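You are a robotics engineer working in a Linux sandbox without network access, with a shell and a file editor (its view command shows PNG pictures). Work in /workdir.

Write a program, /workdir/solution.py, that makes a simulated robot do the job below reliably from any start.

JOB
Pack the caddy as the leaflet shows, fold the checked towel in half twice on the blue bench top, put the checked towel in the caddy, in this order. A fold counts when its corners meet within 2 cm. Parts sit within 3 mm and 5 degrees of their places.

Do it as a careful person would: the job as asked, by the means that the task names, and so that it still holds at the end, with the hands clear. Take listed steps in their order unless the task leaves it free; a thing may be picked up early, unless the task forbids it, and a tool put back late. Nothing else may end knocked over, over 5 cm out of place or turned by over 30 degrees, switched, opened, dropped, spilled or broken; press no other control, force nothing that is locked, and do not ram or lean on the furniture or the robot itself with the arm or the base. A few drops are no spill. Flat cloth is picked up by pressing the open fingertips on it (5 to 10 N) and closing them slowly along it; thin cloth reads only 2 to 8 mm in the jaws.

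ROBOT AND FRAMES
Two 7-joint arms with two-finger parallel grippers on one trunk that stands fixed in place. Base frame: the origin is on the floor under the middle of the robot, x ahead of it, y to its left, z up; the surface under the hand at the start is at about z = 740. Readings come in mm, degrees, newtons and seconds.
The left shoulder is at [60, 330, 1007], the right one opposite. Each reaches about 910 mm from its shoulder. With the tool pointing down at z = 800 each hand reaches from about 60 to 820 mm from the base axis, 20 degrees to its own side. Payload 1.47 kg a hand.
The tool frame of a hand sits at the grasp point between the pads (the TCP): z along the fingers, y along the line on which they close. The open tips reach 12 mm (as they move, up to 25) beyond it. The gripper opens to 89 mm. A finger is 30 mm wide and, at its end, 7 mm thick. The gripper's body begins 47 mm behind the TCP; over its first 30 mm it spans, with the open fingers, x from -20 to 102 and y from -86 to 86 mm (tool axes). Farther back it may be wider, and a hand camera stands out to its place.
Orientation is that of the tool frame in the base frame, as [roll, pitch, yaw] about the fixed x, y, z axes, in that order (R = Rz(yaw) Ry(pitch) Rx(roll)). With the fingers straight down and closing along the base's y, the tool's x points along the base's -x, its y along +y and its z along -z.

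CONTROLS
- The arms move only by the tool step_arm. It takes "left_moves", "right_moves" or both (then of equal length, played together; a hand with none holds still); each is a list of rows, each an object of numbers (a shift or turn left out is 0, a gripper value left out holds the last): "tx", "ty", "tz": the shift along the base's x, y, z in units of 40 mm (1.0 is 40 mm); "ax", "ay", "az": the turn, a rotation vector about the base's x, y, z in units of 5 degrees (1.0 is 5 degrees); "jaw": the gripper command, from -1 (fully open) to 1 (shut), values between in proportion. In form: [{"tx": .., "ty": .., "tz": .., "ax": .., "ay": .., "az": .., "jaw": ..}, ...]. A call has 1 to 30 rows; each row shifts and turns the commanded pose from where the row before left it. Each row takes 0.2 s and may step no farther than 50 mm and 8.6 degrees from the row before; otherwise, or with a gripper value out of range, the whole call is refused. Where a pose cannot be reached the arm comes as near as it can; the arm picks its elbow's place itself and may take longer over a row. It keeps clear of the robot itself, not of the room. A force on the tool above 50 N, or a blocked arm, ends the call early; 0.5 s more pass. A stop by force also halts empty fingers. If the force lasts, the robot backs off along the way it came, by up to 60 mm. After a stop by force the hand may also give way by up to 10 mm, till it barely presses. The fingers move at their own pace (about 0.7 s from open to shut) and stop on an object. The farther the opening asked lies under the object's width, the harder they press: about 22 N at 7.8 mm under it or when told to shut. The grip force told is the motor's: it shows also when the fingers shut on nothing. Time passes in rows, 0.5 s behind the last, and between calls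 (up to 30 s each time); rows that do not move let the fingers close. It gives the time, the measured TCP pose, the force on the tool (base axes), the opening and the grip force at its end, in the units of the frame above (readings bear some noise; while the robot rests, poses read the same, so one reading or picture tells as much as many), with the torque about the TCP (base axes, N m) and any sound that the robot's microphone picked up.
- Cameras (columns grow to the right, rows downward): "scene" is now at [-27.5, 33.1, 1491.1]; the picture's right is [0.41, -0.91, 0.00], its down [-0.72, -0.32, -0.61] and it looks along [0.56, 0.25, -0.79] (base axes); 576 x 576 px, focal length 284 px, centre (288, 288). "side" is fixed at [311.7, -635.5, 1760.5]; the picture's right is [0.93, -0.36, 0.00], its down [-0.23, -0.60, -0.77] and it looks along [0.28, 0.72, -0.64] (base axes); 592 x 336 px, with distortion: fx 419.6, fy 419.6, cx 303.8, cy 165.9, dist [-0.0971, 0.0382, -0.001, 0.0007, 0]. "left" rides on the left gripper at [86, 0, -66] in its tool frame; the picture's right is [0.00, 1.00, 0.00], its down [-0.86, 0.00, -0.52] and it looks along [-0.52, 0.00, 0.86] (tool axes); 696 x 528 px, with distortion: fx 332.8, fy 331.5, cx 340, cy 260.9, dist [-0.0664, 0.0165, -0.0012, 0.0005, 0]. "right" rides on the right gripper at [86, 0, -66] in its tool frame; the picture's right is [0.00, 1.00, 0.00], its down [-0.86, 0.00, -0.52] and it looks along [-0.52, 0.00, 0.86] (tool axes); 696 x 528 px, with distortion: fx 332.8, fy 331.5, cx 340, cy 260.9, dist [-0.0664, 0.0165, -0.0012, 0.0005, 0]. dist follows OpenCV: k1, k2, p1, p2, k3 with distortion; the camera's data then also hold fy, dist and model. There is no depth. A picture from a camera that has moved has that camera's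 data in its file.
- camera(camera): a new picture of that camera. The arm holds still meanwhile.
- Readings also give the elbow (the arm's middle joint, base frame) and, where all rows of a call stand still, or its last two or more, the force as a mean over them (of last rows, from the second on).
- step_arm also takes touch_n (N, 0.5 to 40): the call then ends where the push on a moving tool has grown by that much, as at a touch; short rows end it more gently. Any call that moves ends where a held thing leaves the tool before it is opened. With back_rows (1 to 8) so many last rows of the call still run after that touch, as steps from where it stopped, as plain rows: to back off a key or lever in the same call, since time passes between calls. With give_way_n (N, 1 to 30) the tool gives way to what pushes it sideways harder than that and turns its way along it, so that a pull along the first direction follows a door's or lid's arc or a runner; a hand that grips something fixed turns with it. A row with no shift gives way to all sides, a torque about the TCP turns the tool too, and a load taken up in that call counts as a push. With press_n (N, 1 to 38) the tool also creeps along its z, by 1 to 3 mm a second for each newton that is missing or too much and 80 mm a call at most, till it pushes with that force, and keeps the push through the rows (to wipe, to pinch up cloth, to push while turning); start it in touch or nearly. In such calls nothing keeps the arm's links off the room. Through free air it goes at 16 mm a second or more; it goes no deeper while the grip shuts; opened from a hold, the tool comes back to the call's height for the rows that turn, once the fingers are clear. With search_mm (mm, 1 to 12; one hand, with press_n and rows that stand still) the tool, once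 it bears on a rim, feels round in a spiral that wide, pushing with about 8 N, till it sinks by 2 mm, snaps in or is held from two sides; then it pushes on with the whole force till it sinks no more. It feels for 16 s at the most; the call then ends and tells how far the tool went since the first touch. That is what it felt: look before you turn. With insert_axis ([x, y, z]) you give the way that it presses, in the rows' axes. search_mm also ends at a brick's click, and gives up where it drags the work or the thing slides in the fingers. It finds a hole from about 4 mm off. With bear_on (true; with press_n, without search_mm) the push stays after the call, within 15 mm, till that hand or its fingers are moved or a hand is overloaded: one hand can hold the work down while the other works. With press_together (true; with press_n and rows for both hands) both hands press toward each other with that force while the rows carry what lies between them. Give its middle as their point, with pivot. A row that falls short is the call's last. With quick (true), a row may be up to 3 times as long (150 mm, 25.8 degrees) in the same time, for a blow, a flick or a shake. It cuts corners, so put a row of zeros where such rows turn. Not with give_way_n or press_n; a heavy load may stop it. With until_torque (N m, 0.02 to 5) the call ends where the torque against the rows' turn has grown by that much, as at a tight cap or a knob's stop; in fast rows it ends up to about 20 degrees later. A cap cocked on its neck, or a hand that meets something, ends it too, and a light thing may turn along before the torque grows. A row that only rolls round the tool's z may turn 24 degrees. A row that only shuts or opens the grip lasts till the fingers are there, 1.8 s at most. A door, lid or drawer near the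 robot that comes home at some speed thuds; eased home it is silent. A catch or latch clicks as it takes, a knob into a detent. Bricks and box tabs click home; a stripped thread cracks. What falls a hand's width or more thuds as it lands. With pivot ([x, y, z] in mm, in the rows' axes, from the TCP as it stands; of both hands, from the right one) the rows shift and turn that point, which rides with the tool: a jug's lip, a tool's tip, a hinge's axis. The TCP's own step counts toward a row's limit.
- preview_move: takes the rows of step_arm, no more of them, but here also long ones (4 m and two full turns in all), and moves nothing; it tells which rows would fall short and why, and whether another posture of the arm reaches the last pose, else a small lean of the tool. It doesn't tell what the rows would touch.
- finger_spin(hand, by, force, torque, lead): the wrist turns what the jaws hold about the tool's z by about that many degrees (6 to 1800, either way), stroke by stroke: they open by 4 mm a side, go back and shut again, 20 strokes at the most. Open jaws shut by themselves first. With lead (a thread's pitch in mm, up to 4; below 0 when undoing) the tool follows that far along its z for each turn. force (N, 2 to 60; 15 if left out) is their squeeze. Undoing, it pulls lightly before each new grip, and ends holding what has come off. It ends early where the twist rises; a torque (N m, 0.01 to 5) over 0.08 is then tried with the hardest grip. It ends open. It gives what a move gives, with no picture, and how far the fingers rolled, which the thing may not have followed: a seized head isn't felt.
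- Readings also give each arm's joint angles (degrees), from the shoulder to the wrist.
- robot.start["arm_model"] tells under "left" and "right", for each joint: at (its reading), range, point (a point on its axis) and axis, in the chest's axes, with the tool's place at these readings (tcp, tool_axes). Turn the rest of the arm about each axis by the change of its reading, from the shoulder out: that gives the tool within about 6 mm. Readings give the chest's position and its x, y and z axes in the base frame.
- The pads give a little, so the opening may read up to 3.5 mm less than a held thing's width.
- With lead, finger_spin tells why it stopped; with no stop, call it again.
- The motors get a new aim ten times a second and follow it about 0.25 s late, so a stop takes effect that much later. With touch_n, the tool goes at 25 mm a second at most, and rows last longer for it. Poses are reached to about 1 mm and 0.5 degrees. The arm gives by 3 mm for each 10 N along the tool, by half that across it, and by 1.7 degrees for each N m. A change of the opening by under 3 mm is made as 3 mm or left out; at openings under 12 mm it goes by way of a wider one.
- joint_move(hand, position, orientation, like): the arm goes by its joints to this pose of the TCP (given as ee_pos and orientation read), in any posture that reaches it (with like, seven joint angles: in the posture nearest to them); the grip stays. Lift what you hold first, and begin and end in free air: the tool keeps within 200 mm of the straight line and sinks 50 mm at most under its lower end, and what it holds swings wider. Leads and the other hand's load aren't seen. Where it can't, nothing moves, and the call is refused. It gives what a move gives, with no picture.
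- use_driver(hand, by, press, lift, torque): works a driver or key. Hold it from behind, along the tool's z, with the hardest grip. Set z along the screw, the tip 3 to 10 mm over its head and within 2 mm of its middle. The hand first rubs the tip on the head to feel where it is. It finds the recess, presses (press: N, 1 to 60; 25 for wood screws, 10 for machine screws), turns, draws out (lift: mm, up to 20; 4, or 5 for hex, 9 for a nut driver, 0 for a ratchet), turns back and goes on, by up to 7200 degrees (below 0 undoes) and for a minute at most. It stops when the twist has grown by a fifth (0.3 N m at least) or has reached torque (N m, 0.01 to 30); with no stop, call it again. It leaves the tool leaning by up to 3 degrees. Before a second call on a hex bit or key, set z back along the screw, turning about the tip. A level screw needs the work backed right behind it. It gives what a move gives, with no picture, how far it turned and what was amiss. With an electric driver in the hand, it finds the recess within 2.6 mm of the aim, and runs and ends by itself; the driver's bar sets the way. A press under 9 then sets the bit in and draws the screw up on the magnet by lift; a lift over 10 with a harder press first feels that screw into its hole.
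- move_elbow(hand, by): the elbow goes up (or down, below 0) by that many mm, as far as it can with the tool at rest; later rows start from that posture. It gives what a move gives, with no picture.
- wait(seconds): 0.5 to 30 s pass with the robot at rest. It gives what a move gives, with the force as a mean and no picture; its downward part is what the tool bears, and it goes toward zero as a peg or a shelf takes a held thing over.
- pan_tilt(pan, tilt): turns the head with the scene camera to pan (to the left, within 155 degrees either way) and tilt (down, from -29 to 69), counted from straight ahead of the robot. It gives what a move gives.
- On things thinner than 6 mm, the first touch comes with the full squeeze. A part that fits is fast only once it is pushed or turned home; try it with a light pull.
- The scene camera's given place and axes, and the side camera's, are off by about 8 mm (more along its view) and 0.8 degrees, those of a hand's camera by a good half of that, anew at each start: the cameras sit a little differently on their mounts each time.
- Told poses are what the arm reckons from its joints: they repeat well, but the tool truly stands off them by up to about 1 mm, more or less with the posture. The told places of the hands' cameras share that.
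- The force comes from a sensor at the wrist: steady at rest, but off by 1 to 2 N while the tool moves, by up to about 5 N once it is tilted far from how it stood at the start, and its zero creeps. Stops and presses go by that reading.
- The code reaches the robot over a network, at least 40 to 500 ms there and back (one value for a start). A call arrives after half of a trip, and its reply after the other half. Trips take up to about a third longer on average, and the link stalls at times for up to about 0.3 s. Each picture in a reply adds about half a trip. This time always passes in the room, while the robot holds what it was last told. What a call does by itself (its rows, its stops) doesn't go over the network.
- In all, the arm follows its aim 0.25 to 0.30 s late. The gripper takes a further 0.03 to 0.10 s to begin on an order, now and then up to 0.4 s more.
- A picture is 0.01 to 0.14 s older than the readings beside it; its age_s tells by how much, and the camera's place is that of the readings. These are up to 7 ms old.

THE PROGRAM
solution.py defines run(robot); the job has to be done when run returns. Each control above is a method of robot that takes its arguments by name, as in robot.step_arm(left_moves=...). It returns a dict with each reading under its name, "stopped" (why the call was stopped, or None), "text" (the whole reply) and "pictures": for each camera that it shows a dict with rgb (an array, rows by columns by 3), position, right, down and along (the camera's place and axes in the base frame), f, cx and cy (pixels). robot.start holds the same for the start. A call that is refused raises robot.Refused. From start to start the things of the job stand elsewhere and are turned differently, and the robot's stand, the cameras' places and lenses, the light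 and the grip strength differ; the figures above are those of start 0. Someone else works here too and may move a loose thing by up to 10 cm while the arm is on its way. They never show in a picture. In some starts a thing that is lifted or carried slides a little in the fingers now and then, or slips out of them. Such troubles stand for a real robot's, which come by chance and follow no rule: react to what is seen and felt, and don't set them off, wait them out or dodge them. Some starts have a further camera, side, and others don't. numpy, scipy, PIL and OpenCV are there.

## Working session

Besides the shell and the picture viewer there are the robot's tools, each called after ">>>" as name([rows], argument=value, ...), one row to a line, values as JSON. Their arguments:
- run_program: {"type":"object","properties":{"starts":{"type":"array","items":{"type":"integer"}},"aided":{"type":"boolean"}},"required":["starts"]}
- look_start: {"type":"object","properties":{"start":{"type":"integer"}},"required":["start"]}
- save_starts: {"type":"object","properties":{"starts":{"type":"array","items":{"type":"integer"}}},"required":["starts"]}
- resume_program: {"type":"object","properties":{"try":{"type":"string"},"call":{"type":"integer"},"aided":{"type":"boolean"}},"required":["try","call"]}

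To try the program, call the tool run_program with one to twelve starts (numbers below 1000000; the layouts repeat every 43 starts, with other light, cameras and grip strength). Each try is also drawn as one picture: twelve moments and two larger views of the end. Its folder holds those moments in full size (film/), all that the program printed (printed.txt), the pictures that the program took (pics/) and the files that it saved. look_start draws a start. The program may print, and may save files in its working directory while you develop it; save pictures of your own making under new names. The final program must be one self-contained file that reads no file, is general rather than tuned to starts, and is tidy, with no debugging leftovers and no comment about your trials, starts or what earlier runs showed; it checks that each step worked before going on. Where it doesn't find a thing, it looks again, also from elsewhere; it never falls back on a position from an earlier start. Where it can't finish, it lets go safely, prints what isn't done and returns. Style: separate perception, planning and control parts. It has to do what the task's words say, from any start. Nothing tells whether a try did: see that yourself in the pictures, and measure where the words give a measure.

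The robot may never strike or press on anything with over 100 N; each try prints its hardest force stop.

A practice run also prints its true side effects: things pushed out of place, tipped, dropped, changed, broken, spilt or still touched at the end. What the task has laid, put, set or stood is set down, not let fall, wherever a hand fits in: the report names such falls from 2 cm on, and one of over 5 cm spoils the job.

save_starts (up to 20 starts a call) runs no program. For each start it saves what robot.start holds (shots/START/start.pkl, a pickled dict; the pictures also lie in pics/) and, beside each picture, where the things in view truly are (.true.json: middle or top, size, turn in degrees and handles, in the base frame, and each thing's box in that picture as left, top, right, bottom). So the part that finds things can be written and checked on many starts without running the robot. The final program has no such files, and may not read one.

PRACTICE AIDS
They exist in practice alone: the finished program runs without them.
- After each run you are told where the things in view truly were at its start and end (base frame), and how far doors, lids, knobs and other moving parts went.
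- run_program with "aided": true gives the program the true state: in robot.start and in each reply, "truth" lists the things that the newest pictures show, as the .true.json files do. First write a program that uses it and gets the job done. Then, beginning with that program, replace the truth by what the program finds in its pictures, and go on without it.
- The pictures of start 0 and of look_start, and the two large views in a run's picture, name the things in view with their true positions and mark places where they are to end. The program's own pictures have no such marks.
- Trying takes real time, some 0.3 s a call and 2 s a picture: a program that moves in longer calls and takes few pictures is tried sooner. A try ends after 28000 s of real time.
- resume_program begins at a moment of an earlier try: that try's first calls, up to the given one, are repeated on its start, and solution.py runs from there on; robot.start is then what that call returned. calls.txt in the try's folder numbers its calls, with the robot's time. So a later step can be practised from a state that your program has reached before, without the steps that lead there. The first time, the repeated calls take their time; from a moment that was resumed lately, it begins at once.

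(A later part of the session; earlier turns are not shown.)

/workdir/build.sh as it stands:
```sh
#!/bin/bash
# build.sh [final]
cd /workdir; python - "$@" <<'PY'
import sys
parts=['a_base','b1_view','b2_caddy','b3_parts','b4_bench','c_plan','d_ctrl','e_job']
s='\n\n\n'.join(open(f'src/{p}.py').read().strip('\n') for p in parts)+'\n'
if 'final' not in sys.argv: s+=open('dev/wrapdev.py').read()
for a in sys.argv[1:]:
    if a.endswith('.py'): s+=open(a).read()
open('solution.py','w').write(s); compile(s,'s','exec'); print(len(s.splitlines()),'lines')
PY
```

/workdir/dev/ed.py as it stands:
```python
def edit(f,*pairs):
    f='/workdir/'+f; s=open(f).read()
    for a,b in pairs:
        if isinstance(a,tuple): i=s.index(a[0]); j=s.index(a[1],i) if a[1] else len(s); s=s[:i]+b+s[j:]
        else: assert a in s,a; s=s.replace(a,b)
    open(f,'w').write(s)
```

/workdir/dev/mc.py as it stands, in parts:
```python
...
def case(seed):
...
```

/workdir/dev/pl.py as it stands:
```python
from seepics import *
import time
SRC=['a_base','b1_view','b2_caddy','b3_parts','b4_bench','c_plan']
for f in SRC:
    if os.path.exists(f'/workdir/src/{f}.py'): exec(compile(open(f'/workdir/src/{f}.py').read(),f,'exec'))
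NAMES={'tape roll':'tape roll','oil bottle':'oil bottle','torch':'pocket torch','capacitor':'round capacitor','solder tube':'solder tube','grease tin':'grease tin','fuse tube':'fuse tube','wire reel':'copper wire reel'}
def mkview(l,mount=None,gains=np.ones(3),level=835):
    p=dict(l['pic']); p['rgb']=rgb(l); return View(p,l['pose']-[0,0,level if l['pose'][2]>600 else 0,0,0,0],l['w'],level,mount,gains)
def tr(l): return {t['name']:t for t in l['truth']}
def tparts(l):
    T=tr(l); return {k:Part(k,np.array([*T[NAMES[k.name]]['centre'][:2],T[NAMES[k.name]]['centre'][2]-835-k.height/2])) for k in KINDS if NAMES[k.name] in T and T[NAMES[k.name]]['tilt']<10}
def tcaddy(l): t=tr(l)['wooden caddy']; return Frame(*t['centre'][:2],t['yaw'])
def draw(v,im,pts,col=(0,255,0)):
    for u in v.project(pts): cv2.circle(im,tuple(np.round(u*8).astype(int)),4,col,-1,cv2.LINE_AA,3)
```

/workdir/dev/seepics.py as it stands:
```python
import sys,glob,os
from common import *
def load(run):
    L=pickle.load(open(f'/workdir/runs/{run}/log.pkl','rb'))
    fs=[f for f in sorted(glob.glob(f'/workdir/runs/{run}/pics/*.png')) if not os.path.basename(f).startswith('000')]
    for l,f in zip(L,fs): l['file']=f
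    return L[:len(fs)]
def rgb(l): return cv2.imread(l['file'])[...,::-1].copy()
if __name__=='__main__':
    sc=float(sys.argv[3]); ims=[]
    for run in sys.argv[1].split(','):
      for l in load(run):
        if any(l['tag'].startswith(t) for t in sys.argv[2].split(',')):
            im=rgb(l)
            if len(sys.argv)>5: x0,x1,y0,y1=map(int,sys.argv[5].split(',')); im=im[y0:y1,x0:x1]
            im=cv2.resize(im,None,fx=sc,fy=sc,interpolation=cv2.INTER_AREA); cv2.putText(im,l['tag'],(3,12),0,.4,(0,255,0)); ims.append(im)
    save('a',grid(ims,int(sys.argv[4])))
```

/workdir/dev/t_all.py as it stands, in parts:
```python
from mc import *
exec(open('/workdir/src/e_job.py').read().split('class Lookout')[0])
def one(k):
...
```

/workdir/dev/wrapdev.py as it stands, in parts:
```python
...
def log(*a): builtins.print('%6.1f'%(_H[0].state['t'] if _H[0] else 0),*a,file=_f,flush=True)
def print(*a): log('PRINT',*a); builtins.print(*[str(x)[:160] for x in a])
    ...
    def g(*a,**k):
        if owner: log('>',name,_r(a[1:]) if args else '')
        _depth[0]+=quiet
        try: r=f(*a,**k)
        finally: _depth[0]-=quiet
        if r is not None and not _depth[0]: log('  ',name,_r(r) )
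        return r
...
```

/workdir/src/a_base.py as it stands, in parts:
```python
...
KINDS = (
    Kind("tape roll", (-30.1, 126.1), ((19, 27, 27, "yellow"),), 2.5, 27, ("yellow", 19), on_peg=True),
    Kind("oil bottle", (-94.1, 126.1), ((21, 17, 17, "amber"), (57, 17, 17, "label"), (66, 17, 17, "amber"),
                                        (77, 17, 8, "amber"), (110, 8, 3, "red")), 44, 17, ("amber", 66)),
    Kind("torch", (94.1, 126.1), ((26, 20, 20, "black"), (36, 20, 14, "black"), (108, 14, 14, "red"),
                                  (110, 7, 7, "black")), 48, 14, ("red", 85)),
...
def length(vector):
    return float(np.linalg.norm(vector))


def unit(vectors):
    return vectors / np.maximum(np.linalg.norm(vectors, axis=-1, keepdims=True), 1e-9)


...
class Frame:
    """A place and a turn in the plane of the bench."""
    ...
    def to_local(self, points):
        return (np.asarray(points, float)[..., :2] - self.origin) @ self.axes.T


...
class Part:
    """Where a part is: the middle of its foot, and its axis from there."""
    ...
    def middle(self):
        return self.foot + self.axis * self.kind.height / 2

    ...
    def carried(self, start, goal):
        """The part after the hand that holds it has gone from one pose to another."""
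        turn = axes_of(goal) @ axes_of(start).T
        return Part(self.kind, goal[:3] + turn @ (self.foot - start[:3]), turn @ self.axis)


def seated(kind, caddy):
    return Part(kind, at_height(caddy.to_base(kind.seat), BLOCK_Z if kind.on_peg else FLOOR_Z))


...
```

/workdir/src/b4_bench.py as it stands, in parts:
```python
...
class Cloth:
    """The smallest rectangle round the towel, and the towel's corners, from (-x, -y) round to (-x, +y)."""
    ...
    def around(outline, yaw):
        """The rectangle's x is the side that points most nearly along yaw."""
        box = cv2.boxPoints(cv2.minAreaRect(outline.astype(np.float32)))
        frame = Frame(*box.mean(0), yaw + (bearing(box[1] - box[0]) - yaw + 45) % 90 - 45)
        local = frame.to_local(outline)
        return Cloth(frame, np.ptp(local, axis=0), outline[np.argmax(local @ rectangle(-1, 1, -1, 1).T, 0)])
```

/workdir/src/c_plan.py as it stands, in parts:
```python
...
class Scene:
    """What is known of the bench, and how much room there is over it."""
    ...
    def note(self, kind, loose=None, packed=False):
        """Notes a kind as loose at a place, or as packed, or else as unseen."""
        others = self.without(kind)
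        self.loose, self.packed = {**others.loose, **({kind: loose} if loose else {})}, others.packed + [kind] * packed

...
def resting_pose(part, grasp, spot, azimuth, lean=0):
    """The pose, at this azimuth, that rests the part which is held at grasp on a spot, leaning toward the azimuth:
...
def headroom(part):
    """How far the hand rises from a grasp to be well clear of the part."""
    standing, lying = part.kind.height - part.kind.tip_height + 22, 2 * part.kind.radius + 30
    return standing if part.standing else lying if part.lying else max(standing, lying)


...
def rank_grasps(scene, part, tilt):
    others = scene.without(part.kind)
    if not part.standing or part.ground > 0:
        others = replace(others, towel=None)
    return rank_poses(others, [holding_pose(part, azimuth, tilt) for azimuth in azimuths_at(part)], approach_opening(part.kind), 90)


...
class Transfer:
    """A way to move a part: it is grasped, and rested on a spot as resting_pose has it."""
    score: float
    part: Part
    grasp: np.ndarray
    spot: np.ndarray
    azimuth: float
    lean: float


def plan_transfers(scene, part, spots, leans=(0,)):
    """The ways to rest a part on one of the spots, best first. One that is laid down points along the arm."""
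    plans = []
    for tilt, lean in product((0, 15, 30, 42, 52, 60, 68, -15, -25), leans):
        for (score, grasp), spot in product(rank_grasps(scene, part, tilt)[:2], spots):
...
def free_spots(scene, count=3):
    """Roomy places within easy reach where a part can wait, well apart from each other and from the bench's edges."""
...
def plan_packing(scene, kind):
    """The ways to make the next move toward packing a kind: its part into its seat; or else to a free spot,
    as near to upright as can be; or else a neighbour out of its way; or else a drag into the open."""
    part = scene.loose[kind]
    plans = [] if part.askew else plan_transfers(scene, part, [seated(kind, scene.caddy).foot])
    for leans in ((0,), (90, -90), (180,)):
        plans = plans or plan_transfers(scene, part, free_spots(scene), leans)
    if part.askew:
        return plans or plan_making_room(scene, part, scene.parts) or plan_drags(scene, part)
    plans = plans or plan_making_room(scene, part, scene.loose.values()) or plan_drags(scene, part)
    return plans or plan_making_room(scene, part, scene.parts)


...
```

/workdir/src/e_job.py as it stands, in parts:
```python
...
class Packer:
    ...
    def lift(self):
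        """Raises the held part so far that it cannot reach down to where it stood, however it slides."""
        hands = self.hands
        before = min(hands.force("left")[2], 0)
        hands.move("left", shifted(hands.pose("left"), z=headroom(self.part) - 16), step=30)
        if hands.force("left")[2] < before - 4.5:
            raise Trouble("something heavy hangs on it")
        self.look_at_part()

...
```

```bash
cd /workdir/dev; cat mc.py; cat > /tmp/t2.py <<'E'
from pl import *
import re,time
run='062_start141'; txt=open(f'/workdir/runs/{run}/log.txt').read()
lf=Frame(*eval(re.findall(r'find_leaflet \([\d.]+ F(\(.*?\))',txt)[-1])); corner=np.array(eval(re.findall(r'find_bench_corner (\[.*\])',txt)[-1]))
s=Scene(corner=corner,caddy=Frame(385,549,81),leaflet=lf,packed=list(KINDS[:6]),towel=Cloth.around(np.array([[221.0, 17.0], [500.0, 18.0], [494.0, 372.0], [224.0, 374.0]]),0))
s.note(KINDS[7],Part(KINDS[7],np.array([437.1,-96.8,0])))
for foot,ax in(([614.6,194.1,13.5],[1,.02,0]),([531.5,296.8,13.5],[1,-.1,0]),([531.6,161,13.5],[.94,-.34,0])):
    p=Part(KINDS[6],np.array(foot),unit(np.array(ax))); s.note(KINDS[6],p)
    print([(t,[(round(a),g[3].round()) for a,g in rank_grasps(s,p,t)]) for t in(-25,-15,0,30,68)], [x.round().tolist() for x in free_spots(s,6)])
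    print([len(plan_transfers(s,p,[x],(0,))) for x in free_spots(s,8)])
E
./py /tmp/t2.py | sed 's/np.float64//g'
```

```text
from pl import *
import re,sys,collections
from multiprocessing import Pool
L=pickle.load(open('layouts.pkl','rb'))
LEAF={}
for f in glob.glob('/workdir/runs/*/log.txt'):
    m=re.search(r'find_leaflet \([\d.]+ F\(([^)]*)\)',open(f).read())
    if m: LEAF[int(f.split('/')[-2].split('start')[1])%43]=Frame(*eval(m[1]))
def dense(part):
    ac=unit(np.cross(part.axis,[.6,.8,.01])); ring=heading(np.arange(0,360,30)).T@[ac,np.cross(part.axis,ac)]
    return np.concatenate([part.foot+part.axis*(b+(t-b)*s)+ring*(l+(u-l)*s) for b,t,l,u,_ in part.kind.sections for s in np.linspace(0,1,2+int((t-b)/8))])
def case(seed):
    r=np.random.default_rng(seed); k=r.choice(sorted(LEAF)); t,corner=L[k]; n=r.integers(8)
    s=Scene(corner=corner,caddy=Frame(*t['caddy']),leaflet=LEAF[k],towel=Cloth.around(t['towel'],0),packed=list(KINDS[:n]),
            loose={q:Part(q,t['parts'][q.name]) for q in KINDS[n+1:]})
    kind=KINDS[n]; a=t['parts'][kind.name][:2]; b=s.caddy.to_base(kind.seat); spots=s.spots(4); bare=replace(s,towel=None)
    for _ in range(200):
        p=a+unit(b-a)*min(r.uniform(0,330),length(b-a))+r.normal(0,25,2)
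        sp=spots[np.argmin(np.linalg.norm(spots[:,:2]-p,axis=1))]
        lying=r.random()<(0.75 if kind.height>2.3*kind.radius else 0.3 if kind.height>30 else 0)
        ax=at_height(heading(r.uniform(0,360)),0) if lying else UP
        def mk(sp): return Part(kind,sp+UP*kind.radius-ax*kind.height/2,ax) if lying else Part(kind,sp)
        def free(sp):
            q=dense(mk(sp)); q=q[q[:,2]>sp[2]+2]
            g=spots[np.argmin(np.linalg.norm(spots[:,:2]-sp[:2],axis=1))]
            return bare.room(q).min()>0.1 and abs(g[2]-sp[2])<3 and length(g[:2]-sp[:2])<5
        if not free(sp): continue
        if lying:
            side=np.cross(ax,UP)
            for _ in range(int(r.exponential(40)/2)):
                if not free(sp+2*side): break
                sp=sp+2*side
        s.loose[kind]=mk(sp); return s,kind
def trial(seed):
    s,kind=case(seed); part=s.loose[kind]; t0=time.process_time()
    where={0:'bench',1.5:'bench',8:'tray',30:'block'}[round(part.ground*2)/2]
    try: p=plan_packing(s,kind)[0]; how=type(p).__name__+('' if p.part.kind==kind else '-other')
    except IndexError: how='NONE'
    return seed,where,'lying' if part.lying else 'standing',how,kind.name,time.process_time()-t0
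if __name__=='__main__':
    print(len(LEAF),'layouts')
    with Pool() as P: R=P.map(trial,range(int(sys.argv[1])),chunksize=4)
    for k,v in sorted(collections.Counter(x[1:4] for x in R).items()): print(k,v)
    print('max time',max(x[5] for x in R)); print([(x[0],x[1],x[2][0],x[4][:4]) for x in R if x[3]=='NONE'][:40]); pickle.dump(R,open('/tmp/mc.pkl','wb'))
[(-25, []), (-15, [(11, (1.0))]), (0, [(19, (1.0))]), (30, [(16, (1.0))]), (68, [])] [[417.0, 92.0, 2.0], [557.0, 292.0, 0.0], [557.0, 52.0, 0.0], [357.0, 812.0, 0.0], [417.0, 192.0, 2.0], [297.0, -28.0, 0.0]]
[0, 0, 0, 0, 0, 0, 0, 0]
[(-25, []), (-15, [(6, (-6.0))]), (0, [(19, (-6.0))]), (30, [(16, (-6.0))]), (68, [])] [[557.0, 152.0, 0.0], [417.0, 92.0, 2.0], [557.0, 52.0, 0.0], [357.0, 812.0, 0.0], [417.0, 192.0, 2.0], [297.0, -28.0, 0.0]]
[0, 0, 0, 0, 0, 0, 0, 0]
[(-25, [(8, (-20.0))]), (-15, [(13, (-20.0))]), (0, [(19, (-20.0))]), (30, [(16, (-20.0))]), (68, [])] [[557.0, 292.0, 0.0], [417.0, 92.0, 2.0], [357.0, 812.0, 0.0], [297.0, -28.0, 0.0], [417.0, 232.0, 2.0], [457.0, 812.0, 0.0]]
[2, 2, 2, 2, 2, 2, 2, 2]
```

```bash
cd /workdir/dev; cat > /tmp/e8.py <<'E'
import ed
ed.edit('src/c_plan.py',
('''    azimuth: float
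    lean: float

''','''    azimuth: float
    lean: float

    @property
    def result(self):
        return self.part.carried(self.grasp, resting_pose(self.part, self.grasp, self.spot, self.azimuth, self.lean))

'''),
('''    for leans in ((0,), (90, -90), (180,)):
        plans = plans or plan_transfers(scene, part, free_spots(scene), leans)
''','''    spots = free_spots(scene)
    plans = (plans or plan_transfers(scene, part, spots)
             or sorted(plan_transfers(scene, part, spots, (90, -90)), key=lambda plan: not plan_transfers(scene, plan.result, [plan.spot]))
             or plan_transfers(scene, part, spots, (180,)))
'''),
('''    as near to upright as can be; or else''','''    upright or such that it can be stood up from there; or else'''))
ed.edit('src/e_job.py',('z=headroom(self.part) - 16), step=30)','z=headroom(self.part) - 16), step=30, settle=2)'))
E
./py /tmp/e8.py; sed -n '/^def plan_packing/,/^def plan_route/p' ../src/c_plan.py; cat >> /tmp/t2.py <<'E'
    t=time.time(); P=plan_packing(s,KINDS[6]); print(time.time()-t,len(P),P[0].spot,P[0].azimuth,P[0].lean)
E
./py /tmp/t2.py | sed 's/np.float64//g' | awk 'NR%3==0'
cat > t_chain.py <<'E'
from mc import *
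def chain(seed):
    s,kind=case(seed); out=''; t0=time.process_time()
    for _ in range(8):
        P=plan_packing(s,kind)
        if not P: return seed,out+'X',kind.name,time.process_time()-t0
        p=P[0]
        if isinstance(p,Drag): out+='d'; s.note(kind,replace(p.part,foot=p.part.foot+p.shift)); continue
        if p.part.kind!=kind: out+='o'
        elif length(p.spot-seated(kind,s.caddy).foot)<1: return seed,out+'S',kind.name,time.process_time()-t0
        else: out+={0:'u',90:'l',-90:'l',180:'h'}[p.lean]
        s.note(p.part.kind,p.result)
    return seed,out+'?',kind.name,time.process_time()-t0
if __name__=='__main__':
    with Pool(2) as P: R=P.map(chain,range(int(sys.argv[1])),chunksize=4)
    print(collections.Counter(x[1] for x in R).most_common()); print('max time',max(x[3] for x in R)); print([(x[0],x[1],x[2][:4]) for x in R if x[1][-1]!='S' or len(x[1])>4])
E
time ./py t_chain.py 400
```

```text
def plan_packing(scene, kind):
    """The ways to make the next move toward packing a kind: its part into its seat; or else to a free spot,
    upright or such that it can be stood up from there; or else a neighbour out of its way; or else a drag into the open."""
    part = scene.loose[kind]
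    plans = [] if part.askew else plan_transfers(scene, part, [seated(kind, scene.caddy).foot])
    spots = free_spots(scene)
    plans = (plans or plan_transfers(scene, part, spots)
             or sorted(plan_transfers(scene, part, spots, (90, -90)), key=lambda plan: not plan_transfers(scene, plan.result, [plan.spot]))
             or plan_transfers(scene, part, spots, (180,)))
    if part.askew:
        return plans or plan_making_room(scene, part, scene.parts) or plan_drags(scene, part)
    plans = plans or plan_making_room(scene, part, scene.loose.values()) or plan_drags(scene, part)
    return plans or plan_making_room(scene, part, scene.parts)


def plan_route(scene, hand, start, goal, points, lowest, margin=18):
1.8902146816253662 28 [557.1 291.9   0. ] -19.38283980818494 90
1.9980530738830566 28 [557.1 151.9   0. ] -19.71148549391141 90
0.24042296409606934 6 [417.1  91.9   1.5] 16.306230000389633 0
[('S', 296), ('lS', 47), ('uS', 22), ('luS', 9), ('oS', 5), ('dS', 4), ('dlS', 3), ('oluS', 3), ('olS', 3), ('dluS', 2), ('duS', 2), ('ollS', 1), ('ouS', 1), ('X', 1), ('dhlS', 1)]
max time 5.989234108999998
[(268, 'X', 'wire')]
real	2m58.432s
user	5m20.572s
sys	0m3.911s
```

```bash
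cd /workdir/dev; cat > /tmp/t3.py <<'E'
from mc import *
s,kind=case(268); p=s.loose[kind]; print(p.middle.round(),p.axis.round(2),s.caddy,s.caddy.to_local(p.middle).round(),s.leaflet.to_local(p.middle).round(),s.corner)
E
./py /tmp/t3.py; cd ..; ./build.sh
```

```text
[547. 575.  52.] [-0.63  0.78  0.  ] Frame(x=456.0, y=590.0, yaw=-98.0) [ 2. 92.] [-132. -137.] [ 230. -145.]
2050 lines
```

>>> run_program(starts=[145,146,147,148,149,150,151,152,153,154,155,156], aided=true)

```text
start 145: the program ran to its end; ended at 458 s after 215 calls; force stops 0; side effects: none; picture: runs/063_start145/film.png
truly, at the start (base frame, mm): wooden caddy middle [383.0, 689.0, 861.0], turned -109.0 degrees; oil bottle middle [679.0, 7.0, 890.0], turned -70.0 degrees; tape roll middle [552.0, 405.0, 844.0], turned -95.0 degrees; round capacitor middle [640.0, -88.0, 869.0], turned -78.0 degrees; pocket torch middle [545.0, 315.0, 890.0], turned 70.0 degrees; grease tin middle [603.0, 88.0, 858.0], turned -21.0 degrees; solder tube middle [586.0, -27.0, 872.0], turned 19.0 degrees; copper wire reel middle [456.0, 474.0, 860.0], turned -9.0 degrees; fuse tube middle [506.0, 6.0, 862.0], turned -49.0 degrees; checked towel middle [354.0, 218.0, 836.0], its own corners [[223.0, 33.0, 836.0], [502.0, 49.0, 836.0], [477.0, 402.0, 836.0], [208.0, 389.0, 836.0]], 100% lying open; blue bench top top [585.0, 445.0, 835.0], turned -90.0 degrees; caddy top [328.0, 708.0, 843.0], turned -109.0 degrees
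truly, at the end (base frame, mm): wooden caddy middle [383.0, 689.0, 861.0], turned -109.0 degrees; oil bottle middle [533.0, 737.0, 898.0], turned 11.0 degrees; tape roll middle [512.0, 677.0, 874.0], turned -96.0 degrees; round capacitor middle [491.0, 617.0, 877.0], turned -119.0 degrees; pocket torch middle [471.0, 559.0, 898.0], turned 101.0 degrees; grease tin middle [475.0, 756.0, 866.0], turned 29.0 degrees; solder tube middle [454.0, 695.0, 880.0], turned 126.0 degrees; copper wire reel middle [433.0, 638.0, 868.0], turned -160.0 degrees; fuse tube middle [412.0, 579.0, 870.0], turned 3.0 degrees; checked towel middle [320.0, 704.0, 846.0], its own corners [[237.0, 639.0, 849.0], [235.0, 639.0, 847.0], [239.0, 635.0, 845.0], [240.0, 633.0, 844.0]], 27% lying open; blue bench top top [585.0, 445.0, 835.0], turned -90.0 degrees; caddy top [328.0, 708.0, 843.0], turned -109.0 degrees; open fan base middle [540.0, -440.0, 775.0], turned -90.0 degrees
Packing the oil bottle: stopped in row 14 (left hand): the held thing left the tool; the commanded pose is now the measured one.
The job is done.

start 146: the program ran to its end; ended at 430 s after 190 calls; force stops 0; side effects: none; picture: runs/063_start146/film.png
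truly, at the start (base frame, mm): wooden caddy middle [370.0, 560.0, 861.0], turned 16.0 degrees; oil bottle middle [622.0, 352.0, 890.0], turned 15.0 degrees; tape roll middle [608.0, 28.0, 844.0], turned -90.0 degrees; round capacitor middle [535.0, 133.0, 869.0], turned -137.0 degrees; pocket torch middle [553.0, 299.0, 890.0], turned 143.0 degrees; grease tin middle [712.0, 338.0, 858.0], turned 139.0 degrees; solder tube middle [720.0, -76.0, 872.0], turned 107.0 degrees; copper wire reel middle [731.0, 140.0, 860.0], turned -22.0 degrees; fuse tube middle [484.0, -126.0, 862.0], turned 178.0 degrees; checked towel middle [332.0, 116.0, 836.0], its own corners [[186.0, -58.0, 836.0], [465.0, -66.0, 836.0], [470.0, 289.0, 836.0], [201.0, 299.0, 836.0]], 100% lying open; blue bench top top [585.0, 345.0, 835.0], turned -90.0 degrees; caddy top [386.0, 504.0, 843.0], turned 16.0 degrees
truly, at the end (base frame, mm): wooden caddy middle [367.0, 558.0, 861.0], turned 16.0 degrees; oil bottle middle [242.0, 653.0, 898.0], turned 172.0 degrees; tape roll middle [304.0, 671.0, 874.0], turned -6.0 degrees; round capacitor middle [364.0, 688.0, 877.0], turned 45.0 degrees; pocket torch middle [423.0, 705.0, 898.0], turned -168.0 degrees; grease tin middle [258.0, 595.0, 866.0], turned -175.0 degrees; solder tube middle [320.0, 612.0, 880.0], turned -144.0 degrees; copper wire reel middle [380.0, 629.0, 868.0], turned 17.0 degrees; fuse tube middle [439.0, 646.0, 870.0], turned -65.0 degrees; checked towel middle [375.0, 502.0, 846.0], its own corners [[275.0, 540.0, 848.0], [274.0, 541.0, 846.0], [274.0, 538.0, 846.0], [274.0, 537.0, 844.0]], 27% lying open; blue bench top top [585.0, 345.0, 835.0], turned -90.0 degrees; caddy top [383.0, 503.0, 843.0], turned 16.0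 degrees; open fan base middle [540.0, -540.0, 775.0], turned -90.0 degrees; run capacitor middle [481.0, -328.0, 749.0], turned -82.0 degrees
The job is done.

start 147: the program ran to its end; ended at 437 s after 201 calls; force stops 0; side effects: none; picture: runs/063_start147/film.png
truly, at the start (base frame, mm): wooden caddy middle [343.0, 681.0, 861.0], turned 8.0 degrees; oil bottle middle [757.0, 405.0, 890.0], turned -26.0 degrees; tape roll middle [662.0, 218.0, 844.0], turned -93.0 degrees; round capacitor middle [634.0, 54.0, 869.0], turned -108.0 degrees; pocket torch middle [756.0, 475.0, 890.0], turned 48.0 degrees; grease tin middle [575.0, 444.0, 858.0], turned 21.0 degrees; solder tube middle [724.0, 162.0, 872.0], turned -112.0 degrees; copper wire reel middle [489.0, 26.0, 860.0], turned 6.0 degrees; fuse tube middle [554.0, 246.0, 862.0], turned 130.0 degrees; checked towel middle [336.0, 270.0, 836.0], its own corners [[197.0, 91.0, 836.0], [476.0, 94.0, 836.0], [467.0, 448.0, 836.0], [198.0, 448.0, 836.0]], 99% lying open; blue bench top top [585.0, 495.0, 835.0], turned -90.0 degrees; caddy top [351.0, 623.0, 843.0], turned 8.0 degrees; caddy leaflet middle [699.0, 768.0, 968.0], turned -88.0 degrees
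truly, at the end (base frame, mm): wooden caddy middle [343.0, 681.0, 861.0], turned 8.0 degrees; oil bottle middle [234.0, 793.0, 898.0], turned 8.0 degrees; tape roll middle [297.0, 801.0, 874.0], turned -28.0 degrees; round capacitor middle [358.0, 809.0, 877.0], turned -33.0 degrees; pocket torch middle [419.0, 819.0, 898.0], turned 80.0 degrees; grease tin middle [242.0, 733.0, 866.0], turned 85.0 degrees; solder tube middle [306.0, 741.0, 880.0], turned -29.0 degrees; copper wire reel middle [366.0, 750.0, 868.0], turned 55.0 degrees; fuse tube middle [428.0, 757.0, 870.0], turned -161.0 degrees; checked towel middle [343.0, 628.0, 846.0], its own corners [[247.0, 671.0, 849.0], [246.0, 672.0, 847.0], [244.0, 671.0, 846.0], [244.0, 670.0, 844.0]], 27% lying open; blue bench top top [585.0, 495.0, 835.0], turned -90.0 degrees; caddy top [351.0, 623.0, 843.0], turned 8.0 degrees; rubber foot middle [495.0, -619.0, 764.0], turned 90.0 degrees; open fan base middle [540.0, -390.0, 775.0], turned -90.0 degrees
The job is done.

start 148: the program ran to its end; ended at 484 s after 196 calls; force stops 0; side effects: none; picture: runs/063_start148/film.png
truly, at the start (base frame, mm): wooden caddy middle [492.0, 613.0, 861.0], turned -112.0 degrees; oil bottle middle [687.0, 30.0, 890.0], turned 154.0 degrees; tape roll middle [679.0, 266.0, 844.0], turned -178.0 degrees; round capacitor middle [592.0, -94.0, 869.0], turned 115.0 degrees; pocket torch middle [633.0, 378.0, 890.0], turned -86.0 degrees; grease tin middle [702.0, 167.0, 858.0], turned 18.0 degrees; solder tube middle [516.0, -21.0, 872.0], turned 138.0 degrees; copper wire reel middle [800.0, 399.0, 860.0], turned 161.0 degrees; fuse tube middle [655.0, -74.0, 862.0], turned -55.0 degrees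; checked towel middle [432.0, 210.0, 836.0], its own corners [[278.0, 43.0, 836.0], [557.0, 23.0, 836.0], [578.0, 376.0, 836.0], [309.0, 398.0, 836.0]], 100% lying open; blue bench top top [685.0, 395.0, 835.0], turned -90.0 degrees; caddy top [438.0, 635.0, 843.0], turned -112.0 degrees
truly, at the end (base frame, mm): wooden caddy middle [485.0, 611.0, 861.0], turned -112.0 degrees; oil bottle middle [637.0, 650.0, 898.0], turned -160.0 degrees; tape roll middle [613.0, 591.0, 874.0], turned -138.0 degrees; round capacitor middle [590.0, 533.0, 877.0], turned 79.0 degrees; pocket torch middle [566.0, 476.0, 898.0], turned -75.0 degrees; grease tin middle [582.0, 672.0, 866.0], turned 55.0 degrees; solder tube middle [556.0, 613.0, 880.0], turned 145.0 degrees; copper wire reel middle [532.0, 557.0, 868.0], turned 137.0 degrees; fuse tube middle [509.0, 499.0, 870.0], turned 0.0 degrees; checked towel middle [426.0, 629.0, 846.0], its own corners [[337.0, 572.0, 851.0], [336.0, 572.0, 847.0], [336.0, 567.0, 846.0], [338.0, 567.0, 844.0]], 27% lying open; blue bench top top [685.0, 395.0, 835.0], turned -90.0 degrees; caddy top [431.0, 633.0, 843.0], turned -112.0 degrees
The job is done.

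start 149: the program ran to its end; ended at 485 s after 214 calls; force stops 0; side effects: none; picture: runs/063_start149/film.png
truly, at the start (base frame, mm): wooden caddy middle [445.0, 662.0, 861.0], turned 101.0 degrees; oil bottle middle [486.0, 441.0, 890.0], turned -99.0 degrees; tape roll middle [661.0, 120.0, 844.0], turned 174.0 degrees; round capacitor middle [597.0, 269.0, 869.0], turned -152.0 degrees; pocket torch middle [684.0, 267.0, 890.0], turned 174.0 degrees; grease tin middle [623.0, 399.0, 858.0], turned 64.0 degrees; solder tube middle [580.0, -18.0, 872.0], turned -165.0 degrees; copper wire reel middle [831.0, 87.0, 860.0], turned 135.0 degrees; fuse tube middle [497.0, -13.0, 862.0], turned -102.0 degrees; checked towel middle [397.0, 225.0, 836.0], its own corners [[261.0, 43.0, 836.0], [540.0, 51.0, 836.0], [525.0, 405.0, 836.0], [256.0, 400.0, 836.0]], 100% lying open; blue bench top top [635.0, 395.0, 835.0], turned -90.0 degrees; caddy top [502.0, 673.0, 843.0], turned 101.0 degrees
truly, at the end (base frame, mm): wooden caddy middle [444.0, 660.0, 861.0], turned 101.0 degrees; oil bottle middle [338.0, 543.0, 898.0], turned -46.0 degrees; tape roll middle [326.0, 607.0, 874.0], turned -121.0 degrees; round capacitor middle [314.0, 667.0, 877.0], turned -83.0 degrees; pocket torch middle [303.0, 729.0, 898.0], turned -113.0 degrees; grease tin middle [399.0, 556.0, 866.0], turned -140.0 degrees; solder tube middle [387.0, 618.0, 880.0], turned -90.0 degrees; copper wire reel middle [374.0, 679.0, 868.0], turned -97.0 degrees; fuse tube middle [363.0, 740.0, 870.0], turned -20.0 degrees; checked towel middle [502.0, 665.0, 846.0], its own corners [[461.0, 567.0, 849.0], [458.0, 566.0, 847.0], [459.0, 566.0, 846.0], [461.0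, 567.0, 844.0]], 27% lying open; blue bench top top [635.0, 395.0, 835.0], turned -90.0 degrees; caddy top [501.0, 671.0, 843.0], turned 101.0 degrees; open fan base middle [590.0, -490.0, 775.0], turned -90.0 degrees
Packing the wire reel: stopped in row 3 (left hand): the held thing left the tool; the commanded pose is now the measured one.
The job is done.

start 150: the program ran to its end; ended at 434 s after 194 calls; force stops 0; side effects: none; picture: runs/063_start150/film.png
truly, at the start (base frame, mm): wooden caddy middle [435.0, 689.0, 861.0], turned -105.0 degrees; oil bottle middle [806.0, -62.0, 890.0], turned -26.0 degrees; tape roll middle [689.0, 272.0, 844.0], turned -159.0 degrees; round capacitor middle [560.0, -45.0, 869.0], turned -129.0 degrees; pocket torch middle [552.0, 407.0, 890.0], turned 58.0 degrees; grease tin middle [596.0, 125.0, 858.0], turned 54.0 degrees; solder tube middle [460.0, -69.0, 872.0], turned 23.0 degrees; copper wire reel middle [650.0, 381.0, 860.0], turned 79.0 degrees; fuse tube middle [387.0, -6.0, 862.0], turned 178.0 degrees; checked towel middle [411.0, 195.0, 836.0], its own corners [[271.0, 16.0, 836.0], [550.0, 18.0, 836.0], [544.0, 372.0, 836.0], [274.0, 373.0, 836.0]], 99% lying open; blue bench top top [635.0, 395.0, 835.0], turned -90.0 degrees; caddy top [379.0, 704.0, 843.0], turned -105.0 degrees; open fan base middle [590.0, -490.0, 775.0], turned -90.0 degrees; run capacitor middle [530.0, -278.0, 749.0], turned -82.0 degrees
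truly, at the end (base frame, mm): wooden caddy middle [435.0, 689.0, 861.0], turned -105.0 degrees; oil bottle middle [581.0, 746.0, 898.0], turned 46.0 degrees; tape roll middle [563.0, 685.0, 874.0], turned -119.0 degrees; round capacitor middle [548.0, 625.0, 877.0], turned -60.0 degrees; pocket torch middle [532.0, 565.0, 898.0], turned 76.0 degrees; grease tin middle [522.0, 763.0, 866.0], turned 38.0 degrees; solder tube middle [505.0, 700.0, 880.0], turned 155.0 degrees; copper wire reel middle [488.0, 640.0, 868.0], turned 73.0 degrees; fuse tube middle [474.0, 581.0, 870.0], turned -115.0 degrees; checked towel middle [373.0, 699.0, 846.0], its own corners [[292.0, 629.0, 849.0], [291.0, 629.0, 847.0], [294.0, 628.0, 846.0], [295.0, 628.0, 844.0]], 26% lying open; blue bench top top [635.0, 395.0, 835.0], turned -90.0 degrees; caddy top [379.0, 704.0, 843.0], turned -105.0 degrees; dustpan middle [10.0, 710.0, 832.0], turned 90.0 degrees
The job is done.

start 151: the program ran to its end; ended at 486 s after 230 calls; force stops 0; side effects: none; picture: runs/063_start151/film.png
truly, at the start (base frame, mm): wooden caddy middle [430.0, 691.0, 861.0], turned -21.0 degrees; oil bottle middle [647.0, 150.0, 890.0], turned -116.0 degrees; tape roll middle [633.0, 266.0, 844.0], turned -55.0 degrees; round capacitor middle [700.0, -65.0, 869.0], turned -4.0 degrees; pocket torch middle [752.0, 276.0, 890.0], turned 145.0 degrees; grease tin middle [597.0, 385.0, 858.0], turned -101.0 degrees; solder tube middle [593.0, -32.0, 872.0], turned -64.0 degrees; copper wire reel middle [775.0, 194.0, 860.0], turned 121.0 degrees; fuse tube middle [690.0, 16.0, 862.0], turned -122.0 degrees; checked towel middle [385.0, 173.0, 836.0], its own corners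 [[239.0, -1.0, 836.0], [518.0, -8.0, 836.0], [523.0, 346.0, 836.0], [254.0, 356.0, 836.0]], 99% lying open; blue bench top top [635.0, 395.0, 835.0], turned -90.0 degrees; caddy top [410.0, 637.0, 843.0], turned -21.0 degrees
truly, at the end (base frame, mm): wooden caddy middle [430.0, 691.0, 861.0], turned -21.0 degrees; oil bottle middle [388.0, 842.0, 898.0], turned -83.0 degrees; tape roll middle [446.0, 819.0, 874.0], turned 38.0 degrees; round capacitor middle [506.0, 798.0, 877.0], turned 24.0 degrees; pocket torch middle [563.0, 776.0, 898.0], turned -169.0 degrees; grease tin middle [365.0, 785.0, 866.0], turned -60.0 degrees; solder tube middle [425.0, 763.0, 880.0], turned 30.0 degrees; copper wire reel middle [484.0, 741.0, 868.0], turned 116.0 degrees; fuse tube middle [541.0, 719.0, 870.0], turned 49.0 degrees; checked towel middle [412.0, 631.0, 846.0], its own corners [[472.0, 545.0, 849.0], [473.0, 543.0, 847.0], [477.0, 545.0, 846.0], [478.0, 548.0, 844.0]], 27% lying open; blue bench top top [635.0, 395.0, 835.0], turned -90.0 degrees; caddy top [410.0, 637.0, 843.0], turned -21.0 degrees
Packing the fuse tube: stopped in row 7 (left hand): the held thing left the tool; the commanded pose is now the measured one.
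The job is done.

start 152: the program ran to its end; ended at 465 s after 195 calls; force stops 0; side effects: none; picture: runs/063_start152/film.png
truly, at the start (base frame, mm): wooden caddy middle [376.0, 649.0, 861.0], turned -94.0 degrees; oil bottle middle [622.0, 153.0, 890.0], turned -142.0 degrees; tape roll middle [575.0, 289.0, 844.0], turned 74.0 degrees; round capacitor middle [537.0, 118.0, 869.0], turned 81.0 degrees; pocket torch middle [605.0, 471.0, 890.0], turned -59.0 degrees; grease tin middle [507.0, 457.0, 858.0], turned -98.0 degrees; solder tube middle [657.0, 67.0, 872.0], turned -138.0 degrees; copper wire reel middle [628.0, 373.0, 860.0], turned 175.0 degrees; fuse tube middle [409.0, 42.0, 862.0], turned 58.0 degrees; checked towel middle [359.0, 264.0, 836.0], its own corners [[215.0, 88.0, 836.0], [494.0, 84.0, 836.0], [490.0, 439.0, 836.0], [225.0, 445.0, 836.0]], 98% lying open; blue bench top top [585.0, 445.0, 835.0], turned -90.0 degrees; caddy top [319.0, 653.0, 843.0], turned -94.0 degrees
truly, at the end (base frame, mm): wooden caddy middle [377.0, 645.0, 861.0], turned -95.0 degrees; oil bottle middle [510.0, 728.0, 898.0], turned -69.0 degrees; tape roll middle [504.0, 666.0, 874.0], turned 105.0 degrees; round capacitor middle [500.0, 602.0, 877.0], turned 157.0 degrees; pocket torch middle [494.0, 541.0, 898.0], turned -48.0 degrees; grease tin middle [449.0, 734.0, 866.0], turned -148.0 degrees; solder tube middle [443.0, 670.0, 880.0], turned -123.0 degrees; copper wire reel middle [438.0, 608.0, 868.0], turned 177.0 degrees; fuse tube middle [434.0, 547.0, 870.0], turned 128.0 degrees; checked towel middle [319.0, 641.0, 847.0], its own corners [[248.0, 561.0, 848.0], [247.0, 561.0, 847.0], [250.0, 560.0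, 845.0], [252.0, 558.0, 844.0]], 26% lying open; blue bench top top [585.0, 445.0, 835.0], turned -90.0 degrees; caddy top [319.0, 650.0, 843.0], turned -95.0 degrees; open fan base middle [540.0, -440.0, 775.0], turned -90.0 degrees
The job is done.

start 153: the program ran to its end; ended at 555 s after 270 calls; force stops 0; side effects: none; picture: runs/063_start153/film.png
truly, at the start (base frame, mm): wooden caddy middle [387.0, 586.0, 861.0], turned -106.0 degrees; oil bottle middle [744.0, -13.0, 890.0], turned 66.0 degrees; tape roll middle [687.0, 62.0, 844.0], turned -34.0 degrees; round capacitor middle [573.0, 227.0, 869.0], turned -159.0 degrees; pocket torch middle [516.0, 358.0, 890.0], turned -11.0 degrees; grease tin middle [688.0, 334.0, 858.0], turned -13.0 degrees; solder tube middle [363.0, -54.0, 872.0], turned 119.0 degrees; copper wire reel middle [536.0, 55.0, 860.0], turned 53.0 degrees; fuse tube middle [522.0, -56.0, 862.0], turned 87.0 degrees; checked towel middle [361.0, 145.0, 836.0], its own corners [[221.0, -33.0, 836.0], [500.0, -32.0, 836.0], [494.0, 322.0, 836.0], [224.0, 324.0, 836.0]], 99% lying open; blue bench top top [585.0, 345.0, 835.0], turned -90.0 degrees; caddy top [331.0, 602.0, 843.0], turned -106.0 degrees
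truly, at the end (base frame, mm): wooden caddy middle [387.0, 586.0, 861.0], turned -106.0 degrees; oil bottle middle [534.0, 642.0, 898.0], turned -11.0 degrees; tape roll middle [516.0, 579.0, 874.0], turned -4.0 degrees; round capacitor middle [498.0, 519.0, 877.0], turned -113.0 degrees; pocket torch middle [481.0, 461.0, 898.0], turned 3.0 degrees; grease tin middle [476.0, 658.0, 866.0], turned -65.0 degrees; solder tube middle [457.0, 596.0, 880.0], turned 154.0 degrees; copper wire reel middle [440.0, 538.0, 868.0], turned -159.0 degrees; fuse tube middle [422.0, 477.0, 870.0], turned 149.0 degrees; checked towel middle [327.0, 596.0, 846.0], its own corners [[247.0, 528.0, 849.0], [243.0, 528.0, 847.0], [244.0, 527.0, 846.0], [246.0, 528.0, 844.0]], 27% lying open; blue bench top top [585.0, 345.0, 835.0], turned -90.0 degrees; caddy top [331.0, 602.0, 843.0], turned -106.0 degrees; open fan base middle [540.0, -540.0, 775.0], turned -90.0 degrees; run capacitor middle [481.0, -328.0, 749.0], turned -82.0 degrees
Packing the oil bottle: stopped in row 6 (left hand): the held thing left the tool; the commanded pose is now the measured one.
The job is done.

start 154: the program ran to its end; ended at 465 s after 219 calls; force stops 0; side effects: none; picture: runs/063_start154/film.png
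truly, at the start (base frame, mm): wooden caddy middle [339.0, 761.0, 861.0], turned -7.0 degrees; oil bottle middle [586.0, 237.0, 890.0], turned -72.0 degrees; tape roll middle [591.0, 137.0, 844.0], turned -91.0 degrees; round capacitor middle [542.0, 58.0, 869.0], turned 67.0 degrees; pocket torch middle [532.0, 599.0, 890.0], turned 14.0 degrees; grease tin middle [614.0, 403.0, 858.0], turned -19.0 degrees; solder tube middle [470.0, 27.0, 872.0], turned 23.0 degrees; copper wire reel middle [674.0, 75.0, 860.0], turned 77.0 degrees; fuse tube middle [655.0, 285.0, 862.0], turned -110.0 degrees; checked towel middle [347.0, 250.0, 836.0], its own corners [[241.0, 49.0, 836.0], [515.0, 101.0, 836.0], [445.0, 448.0, 836.0], [180.0, 401.0, 836.0]], 100% lying open; blue bench top top [585.0, 495.0, 835.0], turned -90.0 degrees; caddy top [331.0, 703.0, 843.0], turned -7.0 degrees; run capacitor middle [481.0, -178.0, 749.0], turned -82.0 degrees
truly, at the end (base frame, mm): wooden caddy middle [339.0, 761.0, 861.0], turned -7.0 degrees; oil bottle middle [261.0, 898.0, 898.0], turned -31.0 degrees; tape roll middle [325.0, 889.0, 874.0], turned 43.0 degrees; round capacitor middle [387.0, 882.0, 877.0], turned -120.0 degrees; pocket torch middle [447.0, 874.0, 898.0], turned 40.0 degrees; grease tin middle [254.0, 837.0, 866.0], turned 27.0 degrees; solder tube middle [317.0, 828.0, 880.0], turned 132.0 degrees; copper wire reel middle [378.0, 821.0, 868.0], turned 96.0 degrees; fuse tube middle [440.0, 814.0, 870.0], turned -64.0 degrees; checked towel middle [339.0, 700.0, 846.0], its own corners [[416.0, 626.0, 850.0], [417.0, 625.0, 847.0], [417.0, 625.0, 845.0], [419.0, 629.0, 844.0]], 26% lying open; blue bench top top [585.0, 495.0, 835.0], turned -90.0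 degrees; caddy top [331.0, 704.0, 843.0], turned -7.0 degrees; open fan base middle [540.0, -390.0, 775.0], turned -90.0 degrees
Packing the grease tin: stopped in row 5 (left hand): the held thing left the tool; the commanded pose is now the measured one.
The job is done.

start 155: the program ran to its end; ended at 427 s after 192 calls; force stops 0; side effects: none; picture: runs/063_start155/film.png
truly, at the start (base frame, mm): wooden caddy middle [456.0, 590.0, 861.0], turned -98.0 degrees; oil bottle middle [766.0, 364.0, 890.0], turned -19.0 degrees; tape roll middle [731.0, 264.0, 844.0], turned -66.0 degrees; round capacitor middle [474.0, -65.0, 869.0], turned 176.0 degrees; pocket torch middle [583.0, 328.0, 890.0], turned -7.0 degrees; grease tin middle [699.0, 389.0, 858.0], turned -90.0 degrees; solder tube middle [625.0, 61.0, 872.0], turned -33.0 degrees; copper wire reel middle [580.0, 400.0, 860.0], turned 87.0 degrees; fuse tube middle [620.0, 171.0, 862.0], turned 58.0 degrees; checked towel middle [411.0, 195.0, 836.0], its own corners [[271.0, 16.0, 836.0], [550.0, 18.0, 836.0], [544.0, 372.0, 836.0], [274.0, 373.0, 836.0]], 99% lying open; blue bench top top [635.0, 395.0, 835.0], turned -90.0 degrees; caddy top [399.0, 598.0, 843.0], turned -98.0 degrees
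truly, at the end (base frame, mm): wooden caddy middle [447.0, 596.0, 861.0], turned -97.0 degrees; oil bottle middle [583.0, 674.0, 898.0], turned 2.0 degrees; tape roll middle [576.0, 609.0, 874.0], turned -53.0 degrees; round capacitor middle [568.0, 549.0, 877.0], turned -97.0 degrees; pocket torch middle [560.0, 487.0, 898.0], turned 10.0 degrees; grease tin middle [523.0, 681.0, 866.0], turned -118.0 degrees; solder tube middle [515.0, 617.0, 880.0], turned -15.0 degrees; copper wire reel middle [507.0, 557.0, 868.0], turned 176.0 degrees; fuse tube middle [501.0, 494.0, 870.0], turned 104.0 degrees; checked towel middle [384.0, 599.0, 846.0], its own corners [[317.0, 516.0, 849.0], [316.0, 515.0, 847.0], [318.0, 515.0, 846.0], [320.0, 515.0, 844.0]], 27% lying open; blue bench top top [635.0, 395.0, 835.0], turned -90.0 degrees; caddy top [389.0, 603.0, 843.0], turned -97.0 degrees
The job is done.

start 156: the program ran to its end; ended at 570 s after 256 calls; force stops 0; side effects: none; picture: runs/063_start156/film.png
truly, at the start (base frame, mm): wooden caddy middle [424.0, 685.0, 861.0], turned -11.0 degrees; oil bottle middle [507.0, 409.0, 890.0], turned -121.0 degrees; tape roll middle [627.0, 110.0, 844.0], turned 109.0 degrees; round capacitor middle [587.0, 221.0, 869.0], turned -65.0 degrees; pocket torch middle [685.0, 410.0, 890.0], turned -149.0 degrees; grease tin middle [681.0, 315.0, 858.0], turned -172.0 degrees; solder tube middle [552.0, -52.0, 872.0], turned -166.0 degrees; copper wire reel middle [670.0, 217.0, 860.0], turned 103.0 degrees; fuse tube middle [663.0, -116.0, 862.0], turned -113.0 degrees; checked towel middle [390.0, 164.0, 836.0], its own corners [[268.0, -27.0, 836.0], [545.0, 2.0, 836.0], [504.0,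 353.0, 836.0], [236.0, 328.0, 836.0]], 100% lying open; blue bench top top [635.0, 395.0, 835.0], turned -90.0 degrees; caddy top [414.0, 628.0, 843.0], turned -11.0 degrees
truly, at the end (base frame, mm): wooden caddy middle [424.0, 685.0, 861.0], turned -11.0 degrees; oil bottle middle [356.0, 826.0, 898.0], turned -97.0 degrees; tape roll middle [418.0, 814.0, 874.0], turned -176.0 degrees; round capacitor middle [479.0, 803.0, 877.0], turned -25.0 degrees; pocket torch middle [539.0, 791.0, 898.0], turned -142.0 degrees; grease tin middle [344.0, 765.0, 866.0], turned -114.0 degrees; solder tube middle [407.0, 753.0, 880.0], turned -57.0 degrees; copper wire reel middle [467.0, 743.0, 868.0], turned 109.0 degrees; fuse tube middle [529.0, 731.0, 870.0], turned 62.0 degrees; checked towel middle [418.0, 623.0, 846.0], its own corners [[494.0, 547.0, 849.0], [494.0, 545.0, 847.0], [495.0, 551.0, 845.0], [496.0, 554.0, 844.0]], 27% lying open; blue bench top top [635.0, 395.0, 835.0], turned -90.0 degrees; caddy top [414.0, 628.0, 843.0], turned -11.0 degrees; caddy leaflet middle [704.0, 708.0, 968.0], turned -91.0 degrees; open fan base middle [590.0, -490.0, 775.0], turned -90.0 degrees
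Packing the fuse tube: stopped in row 6 (left hand): the held thing left the tool; the commanded pose is now the measured one.
The job is done.
```

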